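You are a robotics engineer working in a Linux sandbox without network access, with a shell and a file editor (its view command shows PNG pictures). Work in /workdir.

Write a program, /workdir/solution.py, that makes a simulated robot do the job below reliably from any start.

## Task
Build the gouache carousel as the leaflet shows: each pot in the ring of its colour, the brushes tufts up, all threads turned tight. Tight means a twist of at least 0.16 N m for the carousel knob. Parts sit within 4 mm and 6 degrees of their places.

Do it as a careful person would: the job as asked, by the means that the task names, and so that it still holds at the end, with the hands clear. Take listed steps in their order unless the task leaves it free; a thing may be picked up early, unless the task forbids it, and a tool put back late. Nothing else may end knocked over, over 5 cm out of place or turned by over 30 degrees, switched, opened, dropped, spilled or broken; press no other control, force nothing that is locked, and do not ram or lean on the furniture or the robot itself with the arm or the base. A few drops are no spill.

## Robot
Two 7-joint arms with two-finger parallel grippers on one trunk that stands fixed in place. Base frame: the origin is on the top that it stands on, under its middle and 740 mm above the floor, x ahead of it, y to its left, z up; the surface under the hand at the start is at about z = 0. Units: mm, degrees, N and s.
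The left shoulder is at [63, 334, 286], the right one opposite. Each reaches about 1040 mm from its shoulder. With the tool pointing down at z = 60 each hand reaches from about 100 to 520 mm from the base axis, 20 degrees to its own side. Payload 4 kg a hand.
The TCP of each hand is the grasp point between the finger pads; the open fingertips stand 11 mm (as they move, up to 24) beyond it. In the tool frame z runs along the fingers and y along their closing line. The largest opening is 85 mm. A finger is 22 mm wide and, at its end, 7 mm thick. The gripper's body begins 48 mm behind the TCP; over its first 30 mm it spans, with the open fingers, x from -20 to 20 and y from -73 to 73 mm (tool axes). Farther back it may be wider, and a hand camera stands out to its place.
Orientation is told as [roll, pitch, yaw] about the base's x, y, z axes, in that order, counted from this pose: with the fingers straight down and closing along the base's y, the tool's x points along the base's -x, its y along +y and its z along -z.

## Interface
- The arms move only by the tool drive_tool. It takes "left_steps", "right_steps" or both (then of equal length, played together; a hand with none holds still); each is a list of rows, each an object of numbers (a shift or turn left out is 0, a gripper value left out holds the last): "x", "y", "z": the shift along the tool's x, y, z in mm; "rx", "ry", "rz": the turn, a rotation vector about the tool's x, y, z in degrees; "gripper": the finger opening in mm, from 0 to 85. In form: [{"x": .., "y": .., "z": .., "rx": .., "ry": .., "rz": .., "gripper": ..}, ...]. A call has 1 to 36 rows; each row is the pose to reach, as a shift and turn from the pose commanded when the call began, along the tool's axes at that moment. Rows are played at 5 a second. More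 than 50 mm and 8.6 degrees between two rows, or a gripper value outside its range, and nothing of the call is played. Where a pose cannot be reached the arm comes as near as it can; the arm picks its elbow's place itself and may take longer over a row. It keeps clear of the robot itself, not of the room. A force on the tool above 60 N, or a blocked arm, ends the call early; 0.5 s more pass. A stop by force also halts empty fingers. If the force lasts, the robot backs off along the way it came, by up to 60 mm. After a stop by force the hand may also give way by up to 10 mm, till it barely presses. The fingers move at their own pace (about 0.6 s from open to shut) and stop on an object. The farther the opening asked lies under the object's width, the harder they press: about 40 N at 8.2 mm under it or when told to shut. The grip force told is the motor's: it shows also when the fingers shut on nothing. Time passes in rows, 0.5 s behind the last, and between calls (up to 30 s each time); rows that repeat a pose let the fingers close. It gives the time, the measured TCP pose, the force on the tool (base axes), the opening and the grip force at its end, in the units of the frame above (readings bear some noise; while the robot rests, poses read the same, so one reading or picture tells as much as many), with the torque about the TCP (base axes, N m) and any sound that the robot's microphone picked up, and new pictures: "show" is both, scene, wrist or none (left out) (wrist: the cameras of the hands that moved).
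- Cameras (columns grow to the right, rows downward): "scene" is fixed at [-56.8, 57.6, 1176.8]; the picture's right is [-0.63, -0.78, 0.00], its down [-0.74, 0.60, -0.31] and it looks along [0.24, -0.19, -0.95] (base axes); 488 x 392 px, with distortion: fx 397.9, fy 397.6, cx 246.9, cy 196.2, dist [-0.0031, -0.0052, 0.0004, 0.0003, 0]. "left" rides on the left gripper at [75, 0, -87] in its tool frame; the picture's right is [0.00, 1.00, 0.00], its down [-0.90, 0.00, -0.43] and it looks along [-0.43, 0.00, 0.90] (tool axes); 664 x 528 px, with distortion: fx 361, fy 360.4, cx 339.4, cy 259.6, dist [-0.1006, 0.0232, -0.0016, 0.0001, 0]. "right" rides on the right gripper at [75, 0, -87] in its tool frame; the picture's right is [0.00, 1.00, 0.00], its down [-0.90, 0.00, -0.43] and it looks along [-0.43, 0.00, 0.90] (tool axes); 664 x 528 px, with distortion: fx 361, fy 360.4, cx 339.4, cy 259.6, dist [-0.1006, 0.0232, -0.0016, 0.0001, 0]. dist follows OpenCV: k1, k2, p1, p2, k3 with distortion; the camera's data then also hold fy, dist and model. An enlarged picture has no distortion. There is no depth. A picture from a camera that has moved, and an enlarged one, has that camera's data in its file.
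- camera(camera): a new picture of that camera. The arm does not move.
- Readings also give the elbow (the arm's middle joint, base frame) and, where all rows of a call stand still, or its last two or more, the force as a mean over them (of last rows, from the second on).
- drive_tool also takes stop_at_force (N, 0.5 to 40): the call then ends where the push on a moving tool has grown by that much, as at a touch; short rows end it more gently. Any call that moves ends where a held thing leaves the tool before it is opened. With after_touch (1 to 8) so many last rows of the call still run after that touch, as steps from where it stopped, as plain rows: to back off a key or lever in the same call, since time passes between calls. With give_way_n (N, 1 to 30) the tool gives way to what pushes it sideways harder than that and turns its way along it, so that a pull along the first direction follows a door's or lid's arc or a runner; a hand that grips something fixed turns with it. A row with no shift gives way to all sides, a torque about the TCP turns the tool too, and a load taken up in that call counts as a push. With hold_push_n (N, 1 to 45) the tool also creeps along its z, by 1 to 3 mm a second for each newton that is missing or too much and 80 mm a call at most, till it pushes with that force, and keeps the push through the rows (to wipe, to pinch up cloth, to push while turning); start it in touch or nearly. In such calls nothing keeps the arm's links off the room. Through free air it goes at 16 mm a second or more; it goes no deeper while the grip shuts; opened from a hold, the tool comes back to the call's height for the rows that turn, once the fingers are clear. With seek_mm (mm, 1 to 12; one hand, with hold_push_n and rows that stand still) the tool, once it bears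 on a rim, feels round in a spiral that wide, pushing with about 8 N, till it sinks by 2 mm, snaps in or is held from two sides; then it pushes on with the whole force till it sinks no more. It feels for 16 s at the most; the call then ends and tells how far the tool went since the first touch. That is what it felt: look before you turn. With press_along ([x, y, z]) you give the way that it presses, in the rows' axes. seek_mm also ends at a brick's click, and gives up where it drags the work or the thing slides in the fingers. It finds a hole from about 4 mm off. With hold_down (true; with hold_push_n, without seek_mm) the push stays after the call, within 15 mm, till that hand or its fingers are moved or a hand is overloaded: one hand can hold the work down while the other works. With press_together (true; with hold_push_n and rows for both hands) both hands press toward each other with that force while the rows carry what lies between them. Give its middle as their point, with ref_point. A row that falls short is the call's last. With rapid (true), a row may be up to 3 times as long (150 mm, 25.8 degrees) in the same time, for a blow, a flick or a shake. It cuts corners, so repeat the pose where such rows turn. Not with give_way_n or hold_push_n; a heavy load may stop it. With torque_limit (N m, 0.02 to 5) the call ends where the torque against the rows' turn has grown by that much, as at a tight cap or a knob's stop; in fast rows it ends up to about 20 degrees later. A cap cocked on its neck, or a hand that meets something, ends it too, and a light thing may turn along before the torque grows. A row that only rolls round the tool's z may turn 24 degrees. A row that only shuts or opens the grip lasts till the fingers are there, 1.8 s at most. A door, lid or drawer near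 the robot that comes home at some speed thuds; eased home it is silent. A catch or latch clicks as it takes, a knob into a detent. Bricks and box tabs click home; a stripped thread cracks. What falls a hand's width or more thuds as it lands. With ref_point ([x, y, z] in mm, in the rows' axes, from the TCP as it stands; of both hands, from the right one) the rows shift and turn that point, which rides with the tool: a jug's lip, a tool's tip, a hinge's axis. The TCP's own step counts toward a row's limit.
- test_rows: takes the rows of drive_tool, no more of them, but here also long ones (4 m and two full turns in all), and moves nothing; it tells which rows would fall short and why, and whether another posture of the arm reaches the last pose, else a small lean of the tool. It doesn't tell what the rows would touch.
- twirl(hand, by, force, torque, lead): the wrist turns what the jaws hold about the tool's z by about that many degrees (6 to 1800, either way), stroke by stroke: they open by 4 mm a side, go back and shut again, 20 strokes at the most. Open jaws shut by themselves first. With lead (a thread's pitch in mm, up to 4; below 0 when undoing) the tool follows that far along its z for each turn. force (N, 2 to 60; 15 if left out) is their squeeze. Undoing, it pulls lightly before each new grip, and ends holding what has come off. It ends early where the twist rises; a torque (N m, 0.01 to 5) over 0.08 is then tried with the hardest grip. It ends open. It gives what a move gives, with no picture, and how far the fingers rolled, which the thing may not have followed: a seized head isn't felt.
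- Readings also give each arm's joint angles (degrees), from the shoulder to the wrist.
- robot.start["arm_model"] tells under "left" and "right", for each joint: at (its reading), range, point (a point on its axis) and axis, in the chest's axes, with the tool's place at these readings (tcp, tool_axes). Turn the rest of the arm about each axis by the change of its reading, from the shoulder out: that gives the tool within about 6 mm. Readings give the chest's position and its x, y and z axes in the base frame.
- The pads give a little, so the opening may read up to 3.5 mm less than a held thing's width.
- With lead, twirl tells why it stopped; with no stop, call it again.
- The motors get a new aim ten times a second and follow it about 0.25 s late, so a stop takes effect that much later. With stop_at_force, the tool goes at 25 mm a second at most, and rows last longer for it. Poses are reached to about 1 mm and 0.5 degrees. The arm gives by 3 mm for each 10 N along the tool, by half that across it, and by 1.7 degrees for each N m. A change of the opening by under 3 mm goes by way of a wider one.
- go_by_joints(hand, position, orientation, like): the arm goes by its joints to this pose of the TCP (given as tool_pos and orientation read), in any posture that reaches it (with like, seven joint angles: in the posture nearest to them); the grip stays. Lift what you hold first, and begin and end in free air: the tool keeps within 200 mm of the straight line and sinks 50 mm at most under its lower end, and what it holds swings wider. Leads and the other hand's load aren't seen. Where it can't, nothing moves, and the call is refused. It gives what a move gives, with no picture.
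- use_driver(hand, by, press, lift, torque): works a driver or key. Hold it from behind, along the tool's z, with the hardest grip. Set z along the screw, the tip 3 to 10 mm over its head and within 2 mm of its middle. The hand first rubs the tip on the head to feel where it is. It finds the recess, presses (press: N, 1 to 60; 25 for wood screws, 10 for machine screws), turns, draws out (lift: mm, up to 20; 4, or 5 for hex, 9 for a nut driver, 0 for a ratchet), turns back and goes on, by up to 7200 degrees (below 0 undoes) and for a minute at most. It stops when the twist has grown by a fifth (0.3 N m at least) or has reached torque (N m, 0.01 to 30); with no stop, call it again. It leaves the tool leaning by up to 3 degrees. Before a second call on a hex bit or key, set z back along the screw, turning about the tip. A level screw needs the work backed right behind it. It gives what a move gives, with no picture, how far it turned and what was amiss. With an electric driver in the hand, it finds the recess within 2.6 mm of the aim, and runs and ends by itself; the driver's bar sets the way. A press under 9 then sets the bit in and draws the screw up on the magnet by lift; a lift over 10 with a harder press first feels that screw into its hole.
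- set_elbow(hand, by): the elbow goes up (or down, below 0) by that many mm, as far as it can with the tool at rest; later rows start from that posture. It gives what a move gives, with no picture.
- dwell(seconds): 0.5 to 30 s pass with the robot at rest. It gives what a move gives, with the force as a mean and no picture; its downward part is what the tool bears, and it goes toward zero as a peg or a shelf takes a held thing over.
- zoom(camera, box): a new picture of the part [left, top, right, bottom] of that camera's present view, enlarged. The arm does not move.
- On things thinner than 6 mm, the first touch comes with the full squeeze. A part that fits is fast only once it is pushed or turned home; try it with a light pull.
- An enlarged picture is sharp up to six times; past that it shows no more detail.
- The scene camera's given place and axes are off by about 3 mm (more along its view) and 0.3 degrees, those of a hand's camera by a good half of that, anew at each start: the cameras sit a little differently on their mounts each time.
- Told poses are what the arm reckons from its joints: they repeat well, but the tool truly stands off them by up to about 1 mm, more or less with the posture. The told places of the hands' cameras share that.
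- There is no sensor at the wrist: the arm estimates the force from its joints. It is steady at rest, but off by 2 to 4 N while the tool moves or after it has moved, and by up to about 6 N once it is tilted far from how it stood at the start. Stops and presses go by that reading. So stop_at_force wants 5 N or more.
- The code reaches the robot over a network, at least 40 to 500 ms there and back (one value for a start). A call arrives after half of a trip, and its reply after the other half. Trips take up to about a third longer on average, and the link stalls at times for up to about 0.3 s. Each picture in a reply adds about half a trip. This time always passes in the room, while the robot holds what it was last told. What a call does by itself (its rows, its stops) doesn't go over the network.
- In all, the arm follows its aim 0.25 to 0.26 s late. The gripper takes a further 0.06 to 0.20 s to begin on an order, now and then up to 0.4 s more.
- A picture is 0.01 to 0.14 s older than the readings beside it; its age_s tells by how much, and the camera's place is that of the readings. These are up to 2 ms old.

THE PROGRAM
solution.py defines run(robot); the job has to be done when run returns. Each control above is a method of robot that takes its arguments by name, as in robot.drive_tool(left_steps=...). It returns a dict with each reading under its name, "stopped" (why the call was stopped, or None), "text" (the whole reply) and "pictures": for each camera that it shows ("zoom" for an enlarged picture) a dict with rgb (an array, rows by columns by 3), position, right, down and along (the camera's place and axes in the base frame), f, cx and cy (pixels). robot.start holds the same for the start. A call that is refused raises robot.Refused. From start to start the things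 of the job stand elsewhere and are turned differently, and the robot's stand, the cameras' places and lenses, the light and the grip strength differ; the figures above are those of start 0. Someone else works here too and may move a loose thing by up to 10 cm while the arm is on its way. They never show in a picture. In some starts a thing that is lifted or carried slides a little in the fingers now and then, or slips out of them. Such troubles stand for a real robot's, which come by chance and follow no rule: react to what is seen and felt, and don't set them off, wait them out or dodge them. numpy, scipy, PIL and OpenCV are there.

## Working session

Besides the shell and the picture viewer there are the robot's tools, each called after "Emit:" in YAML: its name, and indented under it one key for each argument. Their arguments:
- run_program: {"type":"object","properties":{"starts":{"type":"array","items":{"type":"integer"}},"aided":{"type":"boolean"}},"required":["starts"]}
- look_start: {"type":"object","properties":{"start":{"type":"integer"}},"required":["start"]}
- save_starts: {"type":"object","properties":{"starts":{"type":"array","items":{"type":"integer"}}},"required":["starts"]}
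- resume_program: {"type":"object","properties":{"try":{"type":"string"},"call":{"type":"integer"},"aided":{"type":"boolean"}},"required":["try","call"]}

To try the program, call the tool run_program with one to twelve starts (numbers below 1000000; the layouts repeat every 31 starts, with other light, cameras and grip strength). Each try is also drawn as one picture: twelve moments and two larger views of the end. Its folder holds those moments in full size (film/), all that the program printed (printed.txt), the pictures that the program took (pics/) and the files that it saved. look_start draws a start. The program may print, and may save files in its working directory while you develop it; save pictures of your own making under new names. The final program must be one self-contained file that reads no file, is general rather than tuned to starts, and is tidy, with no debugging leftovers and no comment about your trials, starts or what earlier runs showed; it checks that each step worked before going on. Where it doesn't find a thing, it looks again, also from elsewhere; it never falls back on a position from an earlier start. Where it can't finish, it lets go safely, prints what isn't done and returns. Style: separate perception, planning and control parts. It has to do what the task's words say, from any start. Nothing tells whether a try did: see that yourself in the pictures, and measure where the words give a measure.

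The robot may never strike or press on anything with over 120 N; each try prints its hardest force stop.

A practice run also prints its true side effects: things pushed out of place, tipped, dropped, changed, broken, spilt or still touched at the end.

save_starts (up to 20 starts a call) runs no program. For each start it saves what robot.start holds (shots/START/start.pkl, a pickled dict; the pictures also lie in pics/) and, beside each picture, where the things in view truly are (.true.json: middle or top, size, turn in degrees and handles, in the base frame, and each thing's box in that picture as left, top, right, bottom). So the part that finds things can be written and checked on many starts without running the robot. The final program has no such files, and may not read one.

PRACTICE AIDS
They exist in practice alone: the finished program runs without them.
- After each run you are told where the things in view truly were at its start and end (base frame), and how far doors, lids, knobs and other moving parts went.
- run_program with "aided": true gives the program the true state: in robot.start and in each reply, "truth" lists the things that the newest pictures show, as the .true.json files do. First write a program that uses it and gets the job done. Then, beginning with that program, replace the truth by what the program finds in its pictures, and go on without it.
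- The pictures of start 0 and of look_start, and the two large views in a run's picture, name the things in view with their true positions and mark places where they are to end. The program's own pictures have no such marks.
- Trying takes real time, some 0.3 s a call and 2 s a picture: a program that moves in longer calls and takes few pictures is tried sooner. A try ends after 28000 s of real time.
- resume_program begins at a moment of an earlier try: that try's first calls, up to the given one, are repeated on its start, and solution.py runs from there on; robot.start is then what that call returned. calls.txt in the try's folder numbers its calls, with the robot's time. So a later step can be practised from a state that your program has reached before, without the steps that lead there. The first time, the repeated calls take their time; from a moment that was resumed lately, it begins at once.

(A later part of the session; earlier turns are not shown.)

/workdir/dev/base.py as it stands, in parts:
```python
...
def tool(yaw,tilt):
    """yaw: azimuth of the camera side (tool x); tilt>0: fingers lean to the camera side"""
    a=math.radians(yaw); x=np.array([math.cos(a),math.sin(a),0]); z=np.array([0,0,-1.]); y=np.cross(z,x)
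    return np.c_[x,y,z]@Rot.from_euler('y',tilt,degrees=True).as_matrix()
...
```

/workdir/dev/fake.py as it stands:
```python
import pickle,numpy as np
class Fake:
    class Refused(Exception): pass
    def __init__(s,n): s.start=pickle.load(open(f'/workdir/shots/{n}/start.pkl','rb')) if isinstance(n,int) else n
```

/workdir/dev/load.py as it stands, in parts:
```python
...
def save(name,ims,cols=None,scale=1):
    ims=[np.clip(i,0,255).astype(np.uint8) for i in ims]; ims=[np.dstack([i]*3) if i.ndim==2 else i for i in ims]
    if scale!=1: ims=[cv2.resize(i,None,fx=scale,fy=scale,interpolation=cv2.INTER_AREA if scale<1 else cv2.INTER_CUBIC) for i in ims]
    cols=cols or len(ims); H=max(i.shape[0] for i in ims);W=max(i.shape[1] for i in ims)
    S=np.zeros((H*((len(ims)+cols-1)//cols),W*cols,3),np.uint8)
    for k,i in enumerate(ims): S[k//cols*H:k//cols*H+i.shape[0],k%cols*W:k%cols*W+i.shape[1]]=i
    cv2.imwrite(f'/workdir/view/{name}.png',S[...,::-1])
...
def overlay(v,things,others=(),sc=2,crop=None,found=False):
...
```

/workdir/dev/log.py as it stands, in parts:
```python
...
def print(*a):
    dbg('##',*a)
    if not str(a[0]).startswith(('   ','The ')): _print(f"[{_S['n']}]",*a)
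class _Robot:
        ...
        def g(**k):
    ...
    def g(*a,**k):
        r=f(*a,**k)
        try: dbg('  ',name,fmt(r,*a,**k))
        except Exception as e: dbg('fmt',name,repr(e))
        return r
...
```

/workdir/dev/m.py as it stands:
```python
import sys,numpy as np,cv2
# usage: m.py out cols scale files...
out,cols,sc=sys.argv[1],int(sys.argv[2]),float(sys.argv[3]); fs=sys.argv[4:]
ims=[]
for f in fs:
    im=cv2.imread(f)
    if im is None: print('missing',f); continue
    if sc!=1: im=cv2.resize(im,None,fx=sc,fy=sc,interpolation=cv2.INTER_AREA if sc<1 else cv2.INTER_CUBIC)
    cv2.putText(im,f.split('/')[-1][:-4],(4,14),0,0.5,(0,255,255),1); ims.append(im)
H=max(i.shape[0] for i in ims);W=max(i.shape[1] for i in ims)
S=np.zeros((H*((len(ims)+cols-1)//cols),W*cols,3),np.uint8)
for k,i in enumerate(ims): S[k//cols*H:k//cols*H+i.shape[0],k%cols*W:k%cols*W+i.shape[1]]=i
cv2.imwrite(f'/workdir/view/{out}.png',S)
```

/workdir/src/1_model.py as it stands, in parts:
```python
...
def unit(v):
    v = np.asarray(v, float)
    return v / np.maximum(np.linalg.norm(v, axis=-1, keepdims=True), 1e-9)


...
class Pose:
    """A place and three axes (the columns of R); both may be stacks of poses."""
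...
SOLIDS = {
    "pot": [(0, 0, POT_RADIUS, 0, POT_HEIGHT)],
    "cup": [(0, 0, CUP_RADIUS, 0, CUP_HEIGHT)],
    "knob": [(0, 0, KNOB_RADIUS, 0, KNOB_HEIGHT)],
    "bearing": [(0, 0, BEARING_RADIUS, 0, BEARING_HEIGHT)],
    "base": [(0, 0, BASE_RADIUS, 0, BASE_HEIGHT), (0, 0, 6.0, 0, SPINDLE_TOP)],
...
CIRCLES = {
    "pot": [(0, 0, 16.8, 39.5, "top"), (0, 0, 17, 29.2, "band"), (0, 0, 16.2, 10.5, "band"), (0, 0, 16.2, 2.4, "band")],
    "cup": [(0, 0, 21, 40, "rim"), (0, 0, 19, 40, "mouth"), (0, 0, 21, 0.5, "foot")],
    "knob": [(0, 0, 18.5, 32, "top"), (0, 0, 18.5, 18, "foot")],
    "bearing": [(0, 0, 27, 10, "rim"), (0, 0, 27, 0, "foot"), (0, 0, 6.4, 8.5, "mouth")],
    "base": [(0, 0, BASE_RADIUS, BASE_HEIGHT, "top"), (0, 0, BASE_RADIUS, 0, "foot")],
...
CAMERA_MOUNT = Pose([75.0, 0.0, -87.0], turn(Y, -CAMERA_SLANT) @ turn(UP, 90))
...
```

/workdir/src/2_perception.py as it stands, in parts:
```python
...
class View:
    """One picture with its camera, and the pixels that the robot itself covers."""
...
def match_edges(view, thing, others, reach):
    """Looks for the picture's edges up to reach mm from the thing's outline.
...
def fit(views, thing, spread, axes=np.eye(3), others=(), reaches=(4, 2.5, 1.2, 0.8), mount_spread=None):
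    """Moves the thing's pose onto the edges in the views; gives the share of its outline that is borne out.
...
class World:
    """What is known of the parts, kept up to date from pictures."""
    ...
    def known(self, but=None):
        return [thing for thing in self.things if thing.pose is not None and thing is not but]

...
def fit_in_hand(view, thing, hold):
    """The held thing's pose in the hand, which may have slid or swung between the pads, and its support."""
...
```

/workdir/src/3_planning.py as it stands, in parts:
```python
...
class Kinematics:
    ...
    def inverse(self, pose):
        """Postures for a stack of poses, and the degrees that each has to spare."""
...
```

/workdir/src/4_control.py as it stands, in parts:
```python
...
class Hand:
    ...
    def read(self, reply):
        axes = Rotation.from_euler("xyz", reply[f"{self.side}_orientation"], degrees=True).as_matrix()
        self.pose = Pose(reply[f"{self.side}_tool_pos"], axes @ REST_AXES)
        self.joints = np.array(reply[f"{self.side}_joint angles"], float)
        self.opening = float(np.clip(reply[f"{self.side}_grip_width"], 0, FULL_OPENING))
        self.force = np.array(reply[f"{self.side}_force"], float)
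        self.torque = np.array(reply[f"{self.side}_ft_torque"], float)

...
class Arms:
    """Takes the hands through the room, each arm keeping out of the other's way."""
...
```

Emit:
run_program:
  starts: [4,12]
  aided: true

```text
start 4: the program ran to its end; ended at 193 s after 80 calls; force stops 0; side effects: gc wheel is still touched; picture: runs/011_start4/film.png
truly, at the start (base frame, mm): bearing ring middle [194.0, 252.0, 5.0], turned 129.0 degrees; paint wheel middle [535.0, 564.0, 25.0], turned -103.0 degrees; small lemon gouache pot middle [329.0, -37.0, 20.0], turned 85.0 degrees; small gold gouache pot middle [484.0, -128.0, 20.0], turned 17.0 degrees; small orange gouache pot middle [468.0, 9.0, 20.0], turned 10.0 degrees; small scarlet gouache pot middle [379.0, 27.0, 20.0], turned 30.0 degrees; small rose gouache pot middle [94.0, -87.0, 20.0], turned 172.0 degrees; small violet gouache pot middle [175.0, -200.0, 20.0], turned -24.0 degrees; small cobalt gouache pot middle [384.0, -137.0, 20.0], turned -140.0 degrees; small turquoise gouache pot middle [155.0, -296.0, 20.0], turned 27.0 degrees; small green gouache pot middle [160.0, 89.0, 20.0], turned 177.0 degrees; small umber gouache pot middle [247.0, -44.0, 20.0], turned -80.0 degrees; small black gouache pot middle [469.0, 85.0, 20.0], turned -99.0 degrees; small white gouache pot middle [261.0, -132.0, 20.0], turned -96.0 degrees; rinsing cup middle [472.0, 272.0, 20.0], turned 159.0 degrees; rinsing cup middle [384.0, -278.0, 20.0], turned 150.0 degrees
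truly, at the end (base frame, mm): paint wheel middle [336.0, 185.0, 109.0], turned 0.0 degrees; small lemon gouache pot middle [329.0, -37.0, 20.0], turned 85.0 degrees; small gold gouache pot middle [484.0, -128.0, 20.0], turned 17.0 degrees; small orange gouache pot middle [468.0, 9.0, 20.0], turned 10.0 degrees; small scarlet gouache pot middle [379.0, 27.0, 20.0], turned 30.0 degrees; small rose gouache pot middle [94.0, -87.0, 20.0], turned 172.0 degrees; small violet gouache pot middle [175.0, -200.0, 20.0], turned -24.0 degrees; small cobalt gouache pot middle [384.0, -137.0, 20.0], turned -140.0 degrees; small turquoise gouache pot middle [155.0, -296.0, 20.0], turned 27.0 degrees; small green gouache pot middle [160.0, 89.0, 20.0], turned 177.0 degrees; small umber gouache pot middle [247.0, -44.0, 20.0], turned -80.0 degrees; small black gouache pot middle [469.0, 85.0, 20.0], turned -99.0 degrees; small white gouache pot middle [261.0, -132.0, 20.0], turned -96.0 degrees; rinsing cup middle [384.0, -278.0, 20.0], turned 150.0 degrees; gouache brush middle [191.0, 513.0, 16.0], turned -6.0 degrees; gouache brush middle [228.0, 509.0, 16.0], turned -6.0 degrees
[79] Trouble: the wheel stopped 4 mm short of its place

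    ~~~~~~~~~~^^^^^^^^^^
  File "solution.py", line 1693, in carry
    self.place(transfer)
    ~~~~~~~~~~^^^^^^^^^^
  File "solution.py", line 1739, in place
    raise Trouble(f"the {thing.name} stopped {short:.0f} mm short of its place")
<run_path>.Trouble: the wheel stopped 4 mm short of its place

During handling of the above exception, another exception occurred:

Traceback (most recent call last):
  File "solution.py", line 1827, in run
    try: _run(_Robot(robot))
         ~~~~^^^^^^^^^^^^^^^
  File "solution.py", line 1771, in run
    builder.build()
    ~~~~~~~~~~~~~^^
  File "solution.py", line 1638, in build
    self.persist(self.mount_wheel)
    ~~~~~~~~~~~~^^^^^^^^^^^^^^^^^^
  File "solution.py", line 1655, in persist
    self.recover()
    ~~~~~~~~~~~~^^
  File "solution.py", line 1671, in recover
    raise RuntimeError("recover with load")
RuntimeError: recover with load

calls 80 t 192.9 cpu 18

start 12: the program ran to its end; ended at 198 s after 70 calls; force stops 0; side effects: gc wheel is still touched; picture: runs/011_start12/film.png
truly, at the start (base frame, mm): bearing ring middle [192.0, 143.0, 5.0], turned 16.0 degrees; paint wheel middle [451.0, 264.0, 25.0], turned 174.0 degrees; small lemon gouache pot middle [464.0, -444.0, 20.0], turned -73.0 degrees; small gold gouache pot middle [131.0, -264.0, 20.0], turned -168.0 degrees; small orange gouache pot middle [479.0, -72.0, 20.0], turned -145.0 degrees; small scarlet gouache pot middle [23.0, -228.0, 20.0], turned -121.0 degrees; small rose gouache pot middle [72.0, -112.0, 20.0], turned 77.0 degrees; small violet gouache pot middle [316.0, -191.0, 20.0], turned -120.0 degrees; small cobalt gouache pot middle [349.0, -399.0, 20.0], turned 116.0 degrees; small turquoise gouache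 pot middle [461.0, -194.0, 20.0], turned 146.0 degrees; small green gouache pot middle [238.0, -271.0, 20.0], turned 144.0 degrees; small umber gouache pot middle [148.0, -180.0, 20.0], turned -180.0 degrees; small black gouache pot middle [152.0, -61.0, 20.0], turned -50.0 degrees; small white gouache pot middle [247.0, -369.0, 20.0], turned 49.0 degrees; rinsing cup middle [313.0, -289.0, 20.0], turned 58.0 degrees; rinsing cup middle [485.0, -363.0, 20.0], turned 73.0 degrees
truly, at the end (base frame, mm): bearing ring middle [335.0, -15.0, 19.0], turned 19.0 degrees; paint wheel middle [450.0, 264.0, 61.0], turned 177.0 degrees; small lemon gouache pot middle [464.0, -444.0, 20.0], turned -73.0 degrees; small gold gouache pot middle [131.0, -264.0, 20.0], turned -168.0 degrees; small orange gouache pot middle [479.0, -72.0, 20.0], turned -145.0 degrees; small scarlet gouache pot middle [23.0, -228.0, 20.0], turned -121.0 degrees; small rose gouache pot middle [72.0, -112.0, 20.0], turned 77.0 degrees; small violet gouache pot middle [316.0, -191.0, 20.0], turned -120.0 degrees; small cobalt gouache pot middle [349.0, -399.0, 20.0], turned 116.0 degrees; small turquoise gouache pot middle [461.0, -194.0, 20.0], turned 146.0 degrees; small green gouache pot middle [238.0, -271.0, 20.0], turned 144.0 degrees; small umber gouache pot middle [148.0, -180.0, 20.0], turned -180.0 degrees; small black gouache pot middle [152.0, -61.0, 20.0], turned -50.0 degrees; small white gouache pot middle [247.0, -369.0, 20.0], turned 49.0 degrees; rinsing cup middle [313.0, -289.0, 20.0], turned 58.0 degrees; rinsing cup middle [485.0, -363.0, 20.0], turned 73.0 degrees
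[70] Trouble: the wheel was not seen clearly in the hand
line 1710, in pick
    self.measure_hold(hand, self.arms.look(hand))
    ~~~~~~~~~~~~~~~~~^^^^^^^^^^^^^^^^^^^^^^^^^^^^
  File "solution.py", line 1717, in measure_hold
    raise Trouble(f"the {thing.name} was not seen clearly in the hand")
<run_path>.Trouble: the wheel was not seen clearly in the hand

During handling of the above exception, another exception occurred:

Traceback (most recent call last):
  File "solution.py", line 1827, in run
    try: _run(_Robot(robot))
         ~~~~^^^^^^^^^^^^^^^
  File "solution.py", line 1771, in run
    builder.build()
    ~~~~~~~~~~~~~^^
  File "solution.py", line 1638, in build
    self.persist(self.mount_wheel)
    ~~~~~~~~~~~~^^^^^^^^^^^^^^^^^^
  File "solution.py", line 1655, in persist
    self.recover()
    ~~~~~~~~~~~~^^
  File "solution.py", line 1671, in recover
    raise RuntimeError("recover with load")
RuntimeError: recover with load

calls 70 t 198.0 cpu 17
```

```bash
cd /workdir; tail -n +24 runs/011_start4/log.txt | cut -c1-260 | head -90; ls runs/011_start4 | head -50 | tr '\n' ' '
```

```text
[24 65s] drive l 1x{} show=wrist -> [335.7, 185.0, 290.0] F [0.8, -0.2, -1.5] w 85.3 0.1   
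[25 68s] go_by l -> [335.2, 185.4, 134.3] F [0.2, 0.7, -0.5] w 85.3 0.1   
[26 69s] drive l 1x{} show=wrist -> [335.5, 185.1, 134.7] F [0.4, 0.5, -0.4] w 85.3 0.1   
[27 74s] go_by l -> [335.1, 184.7, 134.8] F [-0.2, 0.8, -0.6] w 85.3 0.1   
[28 79s] go_by l -> [335.2, 185.0, 134.7] F [0.2, -0.5, 0.6] w 85.3 0.1   
[29 80s] drive l 1x{} show=wrist -> [335.2, 185.0, 134.7] F [0.3, -0.8, 0.4] w 85.3 0.1   
[30 83s] go_by l -> [334.9, 184.9, 290.5] F [-0.9, 1.5, -2.3] w 85.3 0.1   
[31 83s] drive l 1x{} show=wrist -> [335.0, 184.9, 290.1] F [0.2, 0.4, -2.7] w 85.3 0.1   
[31 83s]    calibrate left [-0.67  0.53 -3.95] [ 0.03 -0.    0.02] base [335.04 185.1    0.  ]
[32 91s] go_by l -> [427.5, 427.6, 329.9] F [-0.9, 0.1, 0.2] w 85.3 0.0  cpu2.1 
[33 94s] go_by r -> [493.6, -160.2, 340.3] F [-0.2, -2.0, 0.0] w 85.3 0.0   
[34 97s] go_by r -> [334.8, 185.3, 289.5] F [0.8, 0.1, 0.3] w 85.3 0.0   
[35 98s] drive r 1x{} show=wrist -> [335.0, 185.1, 290.1] F [0.4, -0.6, 0.4] w 85.3 0.1   
[36 100s] go_by r -> [335.3, 185.0, 134.5] F [0.2, -1.5, 0.5] w 85.3 0.1   
[37 100s] drive r 1x{} show=wrist -> [335.3, 185.1, 135.0] F [0.3, -1.6, 0.2] w 85.3 0.0   
[38 106s] go_by r -> [334.3, 185.9, 134.8] F [0.0, -1.5, 0.3] w 85.3 0.1   
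[39 111s] go_by r -> [335.1, 185.2, 134.9] F [-0.1, -1.8, -0.4] w 85.3 0.0   
[40 112s] drive r 1x{} show=wrist -> [335.2, 185.2, 135.0] F [-0.4, -1.6, -0.2] w 85.3 0.0   
[41 114s] go_by r -> [335.5, 184.8, 290.0] F [0.2, -0.7, 0.0] w 85.3 0.1   
[42 115s] drive r 1x{} show=wrist -> [335.4, 184.9, 289.5] F [-0.2, 0.0, 1.0] w 85.3 0.0   
[42 115s]    calibrate right [0.56 0.1  0.85] [-0.19  0.32  0.13] base [335.39 184.62   0.  ]
[42 115s]    choose cost 26 lean 0/0 opening 67.0
[42 115s] ## The right hand takes the bearing ring to: under the wheel
[43 118s] drive r 2x{'gripper': 67.0} -> [335.4, 184.8, 289.5] F [-0.2, -0.2, 0.2] w 67.3 0.1  cpu2.5 
[44 124s] go_by r -> [193.7, 253.1, 129.0] F [0.3, -0.8, -0.2] w 67.3 0.2   
[45 124s] drive r 1x{} show=wrist -> [193.8, 253.1, 129.2] F [0.1, -1.3, -0.2] w 67.3 0.1   
[45 124s]    refine [194.61 252.11   0.  ] truth [[194.0, 252.0, 5.0]] mid [194.61 252.11   5.  ]
[46 126s] drive r 4x{'x': -0.4, 'y': 1.0, 'z': 68.7, 'rx': 0.1, 'ry': 0.2, 'rz': -0.1} -> [194.4, 252.2, 60.6] F [-0.1, -0.6, 1.3] w 67.3 0.1   
[47 127s] drive r 1x{} show=wrist -> [194.4, 252.2, 60.9] F [0.5, -0.8, 0.8] w 67.3 0.1   
[47 127s]    refine [194.49 252.09   0.  ] truth [[194.0, 252.0, 5.0]] mid [194.49 252.09   5.  ]
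[48 129s] drive r 9x{'x': -0.1, 'y': 0.1, 'z': 36.4, 'rx': 0.1, 'rz': -0.1} stop_at_force=6.0 -> [194.3, 252.1, 24.1] F [0.1, -1.0, -0.1] w 67.3 0.0   
[49 131s] drive r 3x{'gripper': 44.0} -> [194.4, 252.1, 24.2] F [0.1, -1.0, 0.2] w 53.6 28.8   
[50 132s] drive r 4x{'x': 0.1, 'y': -0.3, 'z': -36.0} -> [194.3, 251.8, 60.4] F [1.2, -1.2, -0.6] w 53.6 28.9   
[51 133s] drive r 1x{} show=wrist -> [194.3, 251.9, 60.3] F [1.5, -0.8, -0.8] w 53.6 29.2   
[51 133s]    fit_in_hand sup 0.64 d [ 0.49 -0.07 -1.57] rot [-0.    0.13  0.  ] hold [ 0.47  0.1  22.63]
[52 134s] drive r 4x{'x': 0.4, 'y': -0.4, 'z': -69.2, 'rx': -0.4, 'ry': -0.1, 'rz': 0.4} -> [194.2, 252.4, 130.0] F [0.2, 0.5, -0.5] w 53.6 29.4   
[53 136s] go_by r -> [335.1, 184.0, 142.7] F [0.1, 0.4, 1.2] w 53.6 29.0   
[54 136s] drive r 1x{} show=wrist -> [335.2, 184.0, 142.5] F [-0.6, 0.5, 0.9] w 53.6 29.1   
[54 136s]    fit_in_hand sup 0.65 d [ 0.1  -0.01 -0.13] rot [ 0.01  0.07 -0.  ] hold [ 0.57  0.09 22.5 ]
[54 136s]    track base [335.61 184.64   0.04] 
[55 138s] drive r 3x{'x': 0.2, 'y': 0.2, 'z': 22.0, 'rx': 0.1, 'ry': -0.1, 'rz': 0.2} -> [335.1, 183.9, 120.7] F [0.6, -0.3, -0.3] w 53.6 29.0   
[56 139s] drive r 1x{} show=wrist -> [335.2, 184.0, 120.8] F [0.4, -0.4, -0.4] w 53.6 29.4   
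[56 139s]    fit_in_hand sup 0.64 d [ 0.11 -0.01 -0.13] rot [ 0.01  0.16 -0.  ] hold [ 0.68  0.07 22.37]
[56 139s]    track base [335.62 184.77   0.16] 
[57 140s] drive r 2x{'x': 0.3, 'y': 0.1, 'z': 9.3, 'rx': 0.1, 'ry': -0.3, 'rz': -0.3} -> [335.2, 184.4, 110.8] F [0.0, -1.8, 1.2] w 53.6 29.7   
[58 147s] drive r 35x{'x': 0.3, 'y': 1.0, 'z': 68.3, 'rx': -0.2, 'rz': 0.1} stop_at_force=6.0 -> [335.7, 184.4, 43.2] F [-0.2, -0.9, 0.6] w 53.6 29.2   
[59 149s] drive r 2x{'gripper': 61.0} -> [335.7, 184.4, 43.1] F [0.2, -1.0, 1.2] w 61.5 0.0   
[60 151s] drive r 8x{'x': -0.5, 'y': -1.0, 'z': -100.0} -> [335.9, 184.4, 143.1] F [-0.1, -1.6, 0.2] w 61.5 0.0   
[61 152s] drive r 1x{} show=wrist -> [335.8, 184.3, 142.7] F [-0.4, -1.5, 0.5] w 61.5 0.1   
[61 152s]    track base [335.67 184.81   0.28] 
[61 152s] ##    seated bearing ring 0.88 [0.3 0.2 4.5] 0.5
[61 152s]    choose cost 19 lean 0/0 opening 53.0
[61 152s] ## The left hand takes the wheel to: on the bearing
[62 153s] drive l 2x{'gripper': 53.0} -> [427.3, 427.2, 330.1] F [-1.3, -0.4, -1.3] w 53.1 0.1   
[63 157s] go_by l -> [537.3, 565.2, 154.3] F [-0.4, 0.6, -0.6] w 53.1 0.0   
[64 158s] drive l 1x{} show=wrist -> [537.3, 565.2, 154.1] F [0.3, 0.4, -0.4] w 53.1 0.0   
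[64 158s]    refine [535.24 564.37  -0.  ] truth [[535.0, 564.0, 25.0]] mid [535.24 564.37  25.  ]
[65 160s] drive l 4x{'x': -1.1, 'y': 2.1, 'z': 69.2, 'rx': -0.1, 'ry': -0.1, 'rz': -0.1} -> [534.1, 564.1, 84.9] F [0.2, 0.5, -1.7] w 53.1 0.0   
[66 160s] drive l 1x{} show=wrist -> [534.3, 564.3, 84.9] F [0.7, 0.6, -1.6] w 53.1 0.0   
[66 160s]    refine [534.51 564.14  -0.  ] truth [[535.0, 564.0, 25.0]] mid [534.51 564.14  25.  ]
[67 163s] drive l 9x{'x': 0.2, 'z': 36.0, 'rx': -0.1, 'ry': -0.1, 'rz': -0.1} stop_at_force=6.0 -> [534.9, 564.2, 48.5] F [0.3, -0.3, 0.0] w 53.1 0.0   
[68 164s] drive l 3x{'gripper': 30.0} -> [534.8, 564.2, 48.5] F [-0.1, -1.2, 0.5] w 39.7 31.2   
[69 166s] drive l 4x{'x': -0.3, 'y': 0.1, 'z': -36.0} -> [534.5, 564.1, 84.6] F [-0.9, -0.3, -4.8] w 39.7 31.3   
[70 166s] drive l 1x{} show=wrist -> [534.6, 564.1, 84.6] F [-0.4, -0.9, -4.9] w 39.7 31.5   
[70 166s]    fit_in_hand sup 0.90 d [ 0.85  0.21 -1.44] rot [ 0.05 -0.17  0.25] hold [ 1.01  0.12 47.06]
[71 168s] drive l 4x{'x': -0.6, 'y': 0.2, 'z': -69.3, 'rx': 0.1, 'ry': 0.4, 'rz': -0.1} -> [534.2, 564.1, 154.6] F [0.0, 1.8, -4.5] w 39.7 31.3   
[72 171s] go_by r -> [249.0, -0.8, 329.8] F [0.3, 0.3, -0.9] w 61.5 0.0   
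[73 176s] go_by l -> [486.7, 322.2, 310.4] F [-0.3, 0.8, -5.1] w 39.7 31.5   
[74 180s] go_by l -> [335.0, 183.9, 154.2] F [-1.1, -0.2, -5.1] w 39.7 31.2   
[75 181s] drive l 1x{} show=wrist -> [335.2, 183.9, 154.2] F [-1.7, 0.3, -5.0] w 39.7 31.8   
[75 181s]    fit_in_hand sup 0.90 d [-0.03  0.02 -0.04] rot [ 0.   -0.12  0.03] hold [ 0.98  0.14 47.02]
[76 182s] drive l 2x{'x': 0.2, 'y': -0.3, 'z': 8.9, 'ry': 0.1, 'rz': -0.1} -> [334.6, 184.5, 145.7] F [-0.6, -0.7, -3.6] w 39.7 31.6   
[77 183s] drive l 1x{} show=wrist -> [334.6, 184.5, 145.8] F [-0.4, -0.5, -3.4] w 39.7 31.3   
[77 183s]    fit_in_hand sup 0.90 d [-0.    0.   -0.01] rot [ 0.01 -0.01  0.01] hold [ 0.98  0.15 47.02]
[78 184s] drive l 2x{'x': -0.1, 'y': 0.5, 'z': 9.5, 'ry': 0.1, 'rz': -0.1} -> [334.9, 184.2, 136.0] F [-0.5, 0.7, -3.6] w 39.7 31.4   
[79 192s] drive l 35x{'x': 0.3, 'y': -0.2, 'z': 66.7, 'ry': 0.1, 'rz': -0.1} stop_at_force=6.0 -> [335.3, 184.5, 72.8] F [-0.5, 0.0, -4.5] w 39.7 31.5 stopped in row 35 (left hand): the force on the tool changed by as much as was asked; the commanded pose now 
[79 192s] TEXT left joints allow a turn about the tool's z of: [340.0, -140.0] | stopped in row 35 (left hand): the force on the tool changed by as much as was asked; the commanded pose now lies on the row's line, as far along as the tool got
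[79 192s] ## Trouble: the wheel stopped 4 mm short of its place
[80 193s] drive l 4x{'x': -0.2, 'y': 0.1, 'z': -60.0} -> [335.7, 184.8, 132.8] F [0.1, 0.1, -4.4] w 39.7 31.8   
[80 193s] Traceback (most recent call last):
  File "solution.py", line 1651, in persist
    if step(*arguments):
       ~~~~^^^^^^^^^^^^
  File "solution.py", line 1678, in mount_wheel
    return self.install([world.wheel], ["on the bearing"])
           ~~~~~~~~~~~~^^^^^^^^^^^^^^^^^^^^^^^^^^^^^^^^^^^
  File "solution.py", line 1687, in install
    self.carry(transfer)
    ~~~~~~~~~~^^^^^^^^^^
  File "solution.py", line 1693, in carry
calls.txt film film.png log.txt look0004.pkl look0006.pkl look0009.pkl look0011.pkl look0013.pkl look0015.pkl look0017.pkl look0020.pkl look0022.pkl look0024.pkl look0026.pkl look0029.pkl look0031.pkl look0035.pkl look0037.pkl look0040.pkl look0042.pkl look0045.pkl look0047.pkl look0051.pkl look0054.pkl look0056.pkl look0061.pkl look0064.pkl look0066.pkl look0070.pkl look0075.pkl look0077.pkl pics printed.txt solution.py 
```

```bash
cd /workdir && grep -v "go_by\|1x{}" runs/011_start12/log.txt | cut -c1-260 | head -60
```

```text
[1 2s] drive l 5x{'z': -99.4} -> [440.1, 132.5, 350.4] F [-0.9, 0.2, 0.5] w 85.2 0.1   
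[2 3s] drive r 3x{'x': -0.1, 'y': 0.1, 'z': -33.2} -> [422.1, -181.6, 350.0] F [-0.2, 0.8, -3.3] w 85.2 0.1   
[30 94s]    calibrate left [-0.74  1.91 -2.63] [-0.3  -0.07  0.  ] base [334.7  -14.99   0.  ]
[40 129s]    calibrate right [-0.42 -0.47 -2.48] [-0.04  0.14  0.08] base [334.61 -14.52   0.  ]
[40 129s]    choose cost 24 lean 12/12 opening 67.0
[40 129s] ## The left hand takes the bearing ring to: under the wheel
[41 133s] drive l 2x{'gripper': 67.0} -> [426.6, 230.8, 330.0] F [-0.7, -0.2, 1.6] w 67.2 0.0  cpu2.4 
[44 143s]    refine [191.67 143.02   0.  ] truth [[192.0, 143.0, 5.0]] mid [191.67 143.02   5.  ]
[45 145s] drive l 4x{'x': 16.5, 'y': 0.1, 'z': 66.7, 'rx': 0.1, 'ry': 0.1, 'rz': 0.1} -> [193.5, 140.8, 60.5] F [-0.6, 0.2, 1.0] w 67.2 0.0   
[46 146s]    refine [191.54 142.94   0.  ] truth [[192.0, 143.0, 5.0]] mid [191.54 142.94   5.  ]
[47 149s] drive l 9x{'x': 7.8, 'y': 0.1, 'z': 35.7, 'rx': 0.1, 'ry': 0.1, 'rz': 0.1} stop_at_force=6.0 -> [193.6, 140.4, 23.9] F [0.7, -0.3, 0.9] w 67.2 0.1   
[48 152s] drive l 3x{'gripper': 44.0} -> [193.8, 140.3, 24.2] F [0.1, 0.5, 0.6] w 52.8 42.0   
[49 153s] drive l 4x{'x': -7.5, 'y': -0.1, 'z': -35.2} -> [193.7, 140.4, 60.3] F [1.2, 0.3, -0.7] w 52.8 42.4   
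[50 154s]    fit_in_hand sup 0.78 d [ 0.57 -0.21 -1.77] rot [-0.04  0.18  0.01] hold [ 2.21 -0.12 22.63]
[51 157s] drive l 4x{'x': -14.4, 'z': -67.6, 'rx': -0.1, 'rz': -0.2} -> [192.9, 140.4, 129.1] F [0.2, 1.6, 1.4] w 52.8 41.9   
[54 162s]    fit_in_hand sup 0.80 d [ 0.07 -0.03 -0.21] rot [-0.03 -0.38  0.01] hold [ 2.28 -0.16 22.42]
[54 162s]    track base [334.84 -15.22   0.  ] 
[55 164s] drive l 3x{'x': 5.1, 'y': 0.4, 'z': 21.6, 'rx': 0.2, 'ry': 0.3, 'rz': 0.1} -> [336.1, -17.0, 120.1] F [-0.3, 2.3, 0.3] w 52.8 41.6   
[56 165s]    fit_in_hand sup 0.82 d [ 0.21  0.   -0.24] rot [-0.04  0.34  0.01] hold [ 2.49 -0.15 22.18]
[56 165s]    track base [334.86 -15.48   0.07] 
[57 167s] drive l 2x{'x': 2.0, 'y': 0.3, 'z': 8.8, 'rx': -0.2, 'ry': -0.3, 'rz': -0.3} -> [336.0, -17.2, 111.4] F [0.1, 0.9, 1.0] w 52.8 42.0   
[58 175s] drive l 35x{'x': 14.7, 'y': 0.2, 'z': 67.5, 'rx': 0.2, 'rz': 0.1} stop_at_force=6.0 -> [336.5, -17.9, 42.3] F [0.7, -0.9, -0.5] w 52.8 41.8   
[59 177s] drive l 2x{'gripper': 61.0} -> [336.5, -17.9, 42.4] F [0.7, 0.0, 0.1] w 61.2 0.0   
[60 179s] drive l 8x{'x': -21.1, 'y': -0.5, 'z': -97.7} -> [335.9, -17.6, 142.8] F [-1.1, 1.1, -0.4] w 61.2 0.1   
[61 180s]    track base [334.45 -15.16   0.1 ] 
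[61 180s] ##    seated bearing ring 0.86 [ 0.5 -0.6  4.9] 0.6
[61 180s]    choose cost 16 lean 0/0 opening 53.0
[61 180s] ## The left hand takes the wheel to: on the bearing
[62 182s] drive l 2x{'gripper': 53.0} -> [335.9, -17.6, 142.5] F [-1.0, 1.7, -0.8] w 53.2 0.1   
[64 186s]    refine [450.33 263.85   0.  ] truth [[451.0, 264.0, 25.0]] mid [450.33 263.85  25.  ]
[65 188s] drive l 4x{'x': -1.6, 'y': -0.6, 'z': 68.8, 'ry': -0.1, 'rz': -0.2} -> [450.4, 264.1, 85.0] F [-0.3, 1.2, 0.6] w 53.2 0.2   
[66 190s]    refine [450.24 264.4    0.  ] truth [[451.0, 264.0, 25.0]] mid [450.24 264.4   25.  ]
[67 193s] drive l 9x{'y': -0.3, 'z': 36.4, 'rz': 0.3} stop_at_force=6.0 -> [450.0, 264.1, 48.5] F [-0.2, -0.2, 0.1] w 53.2 0.0   
[68 195s] drive l 3x{'gripper': 30.0} -> [450.1, 263.8, 48.7] F [-1.0, 0.6, 1.3] w 38.5 41.9   
[69 197s] drive l 4x{'x': -0.1, 'y': -0.1, 'z': -36.0} -> [450.2, 264.5, 84.8] F [-1.0, 0.3, -1.6] w 38.0 40.0   
[70 198s]    fit_in_hand sup 0.29 d [-0.34 -0.69 -0.04] rot [-0.26 -0.27 -0.26] hold [ 0.19 -0.6  48.66]
[70 198s] ## Trouble: the wheel was not seen clearly in the hand
[70 198s] Traceback (most recent call last):
  File "solution.py", line 1651, in persist
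    if step(*arguments):
       ~~~~^^^^^^^^^^^^
  File "solution.py", line 1678, in mount_wheel
    return self.install([world.wheel], ["on the bearing"])
           ~~~~~~~~~~~~^^^^^^^^^^^^^^^^^^^^^^^^^^^^^^^^^^^
  File "solution.py", line 1687, in install
    self.carry(transfer)
    ~~~~~~~~~~^^^^^^^^^^
  File "solution.py", line 1692, in carry
    self.pick(transfer)
    ~~~~~~~~~^^^^^^^^^^
  File "solution.py", line 1710, in pick
    self.measure_hold(hand, self.arms.look(hand))
    ~~~~~~~~~~~~~~~~~^^^^^^^^^^^^^^^^^^^^^^^^^^^^
  File "solution.py", line 1717, in measure_hold
    raise Trouble(f"the {thing.name} was not seen clearly in the hand")
<run_path>.Trouble: the wheel was not seen clearly in the hand

During handling of the above exception, another exception occurred:

Traceback (most recent call last):
```

```bash
cd /workdir && cat >> dev/load.py <<'EOF'
def lk(run,n):
    """restores the state at a logged look: view, world, arms, hand, truth"""
    d=pickle.load(open(glob.glob(f'/workdir/runs/{run}*/look{n:04d}.pkl')[0],'rb')); P=lambda p: p and Pose(*p)
    W=World(); A=Arms(Fake(d['arm']),W); W.table=d['table']; A.room.far_wall,A.room.left_wall,A.room.leaflet=d['room']
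    for t,(p,s,l) in zip(W.things,d['things']): t.pose,t.seat,t.last_seen=P(p),s,l
    for h,(q,p,o,m,ld_) in zip(A.hands,d['hands']): h.joints,h.pose,h.opening,h.mount,h.load=q,P(p),o,P(m),ld_ and (W.things[ld_[0]],P(ld_[1]))
    pic={**d['pic'],'rgb':cv2.imdecode(d['pic']['rgb'],1)}
    v=View(pic,P(d['tool']),P(d['mount']),d['blockers'].astype(float)); v.raw=pic['rgb']
    return v,W,A,getattr(A,d['side']),d['truth']
def looks(run): return sorted(int(f[-8:-4]) for f in glob.glob(f'/workdir/runs/{run}*/look*.pkl'))
rv=lambda R: Rotation.from_matrix(R).as_rotvec(degrees=True)
EOF
cat > dev/t14.py <<'EOF'
exec(open('/workdir/dev/load.py').read())
v,W,A,h,tr=lk('011_start12',70); a=overlay(v,[h.carried],sc=1.2)
v,W,A,h,tr=lk('011_start4',61); b=overlay(v,[W.base,W.bearing],[W.bearing],sc=2,crop=10)
v,W,A,h,tr=lk('011_start4',56); c=overlay(v,[W.base,h.carried],[h.carried],sc=2,crop=10)
v,W,A,h,tr=lk('011_start4',26); d=overlay(v,[W.base],sc=2,crop=10)
save('x',[a,b,c,d],2)
EOF
python3 dev/t14.py; cat dev/t5.py
```

```text
exec(open('/workdir/dev/load.py').read())
def report(kind,pairs,groups,reach=1.0,prior=(1,1)):
    keepC,keepW=CIRCLES[kind],WALLS.get(kind,[]); WALLS[kind]=[]
    for name,circ in groups.items():
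        A=[];b=[];w=[]
        for c in circ:
            CIRCLES[kind]=[c]
            for v,t in pairs:
                P,r,o,cl=match_edges(v,t,[],reach)
                if not len(P): continue
                out=unit((t.pose.inverse().apply(P)-[c[0],c[1],c[3]]))@t.pose.R.T; n=np.linalg.norm(r,axis=1)
                A.append(np.c_[(r*out).sum(1),r@t.pose.axis]/n[:,None]); b.append(o/n); w.append(cl**2)
        if not A: continue
        A,b,w=map(np.concatenate,(A,b,w)); x=np.zeros(2)
        for s in (1,.5,.3,.2,.15,.15):
            W=w/(1+((b-A@x)/s)**2)**2; x=np.linalg.solve((A.T*W)@A+np.diag(prior),(A.T*W)@b)
        print(kind,name,circ[0][2:],'dr,dz',x,'n',len(b),'mad',np.median(np.abs(b-A@x)).round(2))
    CIRCLES[kind]=keepC;WALLS[kind]=keepW
if __name__=='__main__':
    vs=[ld('005_start0/'+n) for n in ('w0','w1','w2','w3')]
    t=mk('wheel',[459,217,0],turn(UP,5)); print(fit(vs,t,[5,5,0,0,0,3],mount_spread=[2,2,2,.3,.3,.3]),t.pose.p); M=vs[0].told.inverse()@vs[0].pose; print(M.p,Rotation.from_matrix(M.R).as_rotvec(degrees=True))
    pairs=[]
    for n in ('005_start0/w0_z0','005_start0/w0_z1','005_start0/w1_z0','005_start0/w2_z0','005_start0/w3_z0','006_start0/w0_z0','006_start0/w0_z1','006_start0/w1_z0'):
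        v=ld(n); u=mk('wheel',t.pose.p,t.pose.R); s=fit([v],u,[5,5,2,0,0,3],reaches=(6,4,2,1,.6,.4)); print(n,u.pose.p,round(s,2)); pairs.append((v,u))
    C=CIRCLES['wheel']; G={}
    for c in C: G.setdefault(str(c[2:]),[]).append(c)
    report('wheel',pairs,G)
    CIRCLES['pot']=[(0, 0, 16.7, 39.7, "top"), (0, 0, 17, 30, "band"), (0, 0, 16, 10, "band"), (0, 0, 16, 2, "band")]
    pairs=[]
    for n in ('006_start0/n0_z1','006_start0/n1_z1'):
        v=ld(n); u=mk('pot',[399,-541,0]); s=fit([v],u,[5,5,5,0,0,0],reaches=(6,4,2,1,.6,.4)); print(n,u.pose.p,round(s,2)); pairs.append((v,u))
    report('pot',pairs,{i:[c] for i,c in enumerate(CIRCLES['pot'])},1.0,(.05,.05))
    # brush ortho
    v=ld('006_start0/q0_z0'); sh=Sheet((120,150),(330,400),0.2); im,ok=sh.lay(v,v.rgb,16); save('a',[im*1.4])
```

View /workdir/view/x.png

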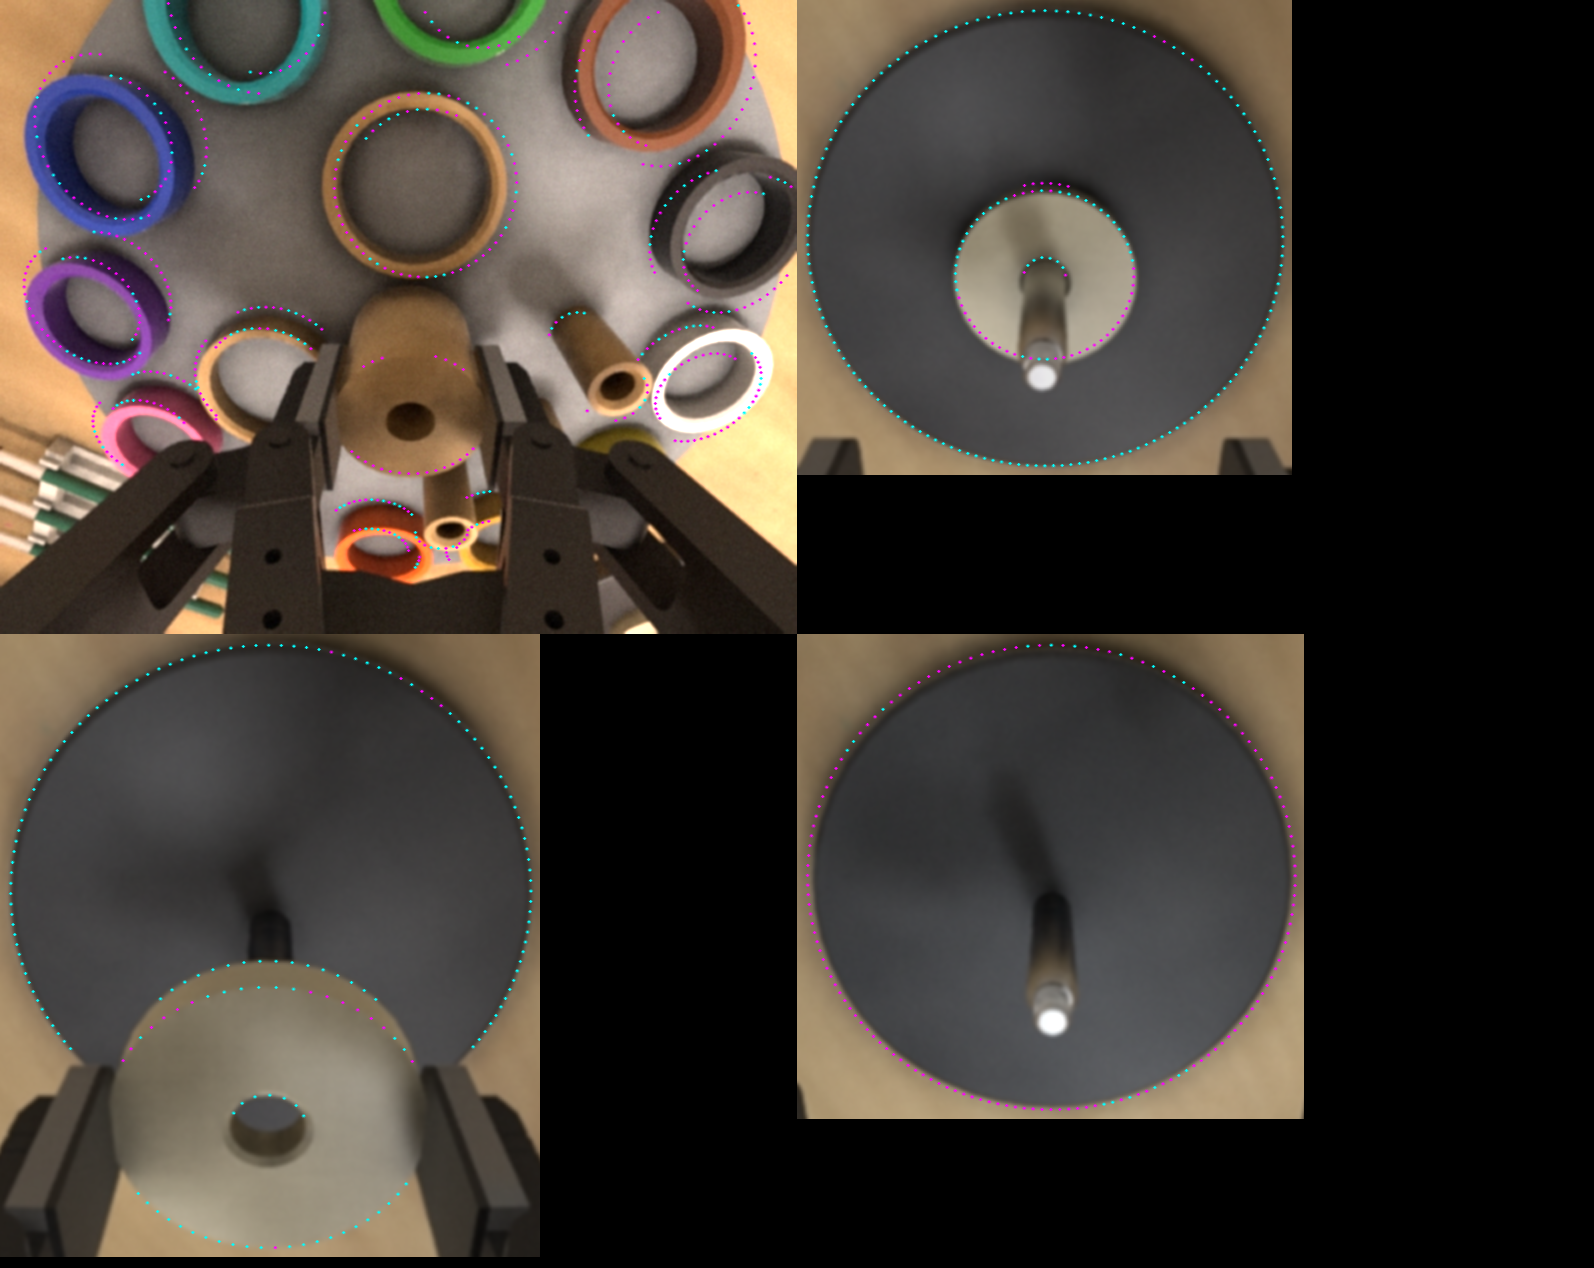

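```bash
cd /workdir && cat > dev/t15.py <<'EOF'
exec(open('/workdir/dev/load.py').read())
cases=[('011_start4',[24,26,29,31],[(70,0)]),('011_start4',[35,37,40,42],[(51,0),(61,1)]),('011_start12',looks('011_start12')[9:13],[(50,0),(61,1)]),('011_start12',looks('011_start12')[13:17],[])]
for R_,z_ in ((75,12),(74.5,12),(74,12),(74.5,13),(74,13),(73.5,13),(74,14),(73.5,14),(73,14)):
    CIRCLES['base']=[(0,0,R_,z_,'top'),(0,0,R_,0,'foot')]; SOLIDS['base'][0]=(0,0,R_,0,z_); row=[]
    for run,ns,hs in cases:
        L=[lk(run,n) for n in ns]; vs=[l[0] for l in L]; W=L[0][1]; g=W.base
        s=fit(vs,g,[6,6,0,0,0,0],others=W.known(but=g),reaches=(6,4,2.5,1.2,.8,.6),mount_spread=[1.5,1.5,3,.25,.25,.25]); M=vs[0].tool.inverse()@vs[0].pose
        res=[]
        for v in vs:
            P,r,o,c=match_edges(v,g,[],.6); out=unit((P-g.pose.p)*[1,1,0]); res.append(np.median(o/(r*out).sum(1)))
        e=[]
        for n,k in hs:
            v,W2,A,h,tr=lk(run,n); v.pose=v.tool@M
            if k==0: e.append((fit_in_hand(v,*h.load)[0].p-h.load[1].p)[[0,2]])
            else: b=W2.bearing; fit([v],b,[2,2,4,0,0,0],others=[W2.base]); e.append(b.pose.p[2])
        row.append(f"m{(CAMERA_MOUNT.inverse()@M).p[2]:.1f} hi-lo {(res[0]+res[3]-res[1]-res[2])/2:.2f} "+' '.join(str(np.round(x,1)) for x in e))
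    print(R_,z_,' | '.join(row))
EOF
python3 dev/t15.py; python3 dev/m.py x 2 1 runs/006_start0/b3_z0.png runs/006_start0/b3.png
```

```text
75 12 m-3.9 hi-lo -0.16 [ 0.8 -1.4] | m0.8 hi-lo -0.14 [ 0.5 -1.6] 17.1 | m-2.6 hi-lo -0.10 [ 0.6 -1.8] 17.6 | m-2.5 hi-lo -0.13 
74.5 12 m-2.3 hi-lo 0.05 [0.1 0.1] | m2.4 hi-lo 0.08 [-0.1 -0.2] 15.7 | m-1.0 hi-lo 0.11 [-0.1 -0.2] 16.3 | m-0.8 hi-lo 0.08 
74 12 m-0.7 hi-lo 0.27 [-0.5  1.5] | m4.0 hi-lo 0.27 [-0.7  1.3] 14.3 | m0.6 hi-lo 0.33 [-0.5  1. ] 15.0 | m0.7 hi-lo 0.29 
74.5 13 m-3.2 hi-lo 0.05 [ 0.2 -0.9] | m1.5 hi-lo 0.07 [-0.1 -1.1] 16.7 | m-1.9 hi-lo 0.10 [-0.1 -1.2] 17.1 | m-1.7 hi-lo 0.09 
74 13 m-1.6 hi-lo 0.26 [-0.4  0.6] | m3.1 hi-lo 0.30 [-0.7  0.3] 15.3 | m-0.3 hi-lo 0.32 [-0.6  0.1] 16.0 | m-0.2 hi-lo 0.28 
73.5 13 m-0.1 hi-lo 0.47 [-1.   1.9] | m4.5 hi-lo 0.52 [-1.1  1.6] 13.9 | m1.2 hi-lo 0.52 [-1.   1.5] 14.7 | m1.3 hi-lo 0.52 
74 14 m-2.5 hi-lo 0.26 [-0.4 -0.4] | m2.2 hi-lo 0.27 [-0.7 -0.6] 16.2 | m-1.2 hi-lo 0.33 [-0.6 -0.8] 16.9 | m-1.1 hi-lo 0.29 
73.5 14 m-1.0 hi-lo 0.48 [-1.  1.] | m3.6 hi-lo 0.50 [-1.1  0.6] 15.0 | m0.2 hi-lo 0.52 [-0.9  0.4] 15.6 | m0.4 hi-lo 0.52 
73 14 m0.4 hi-lo 0.69 [-1.4  2.4] | m5.0 hi-lo 0.60 [-1.6  2. ] 13.6 | m1.7 hi-lo 0.65 [-1.3  1.8] 14.5 | m1.8 hi-lo 0.70 
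```

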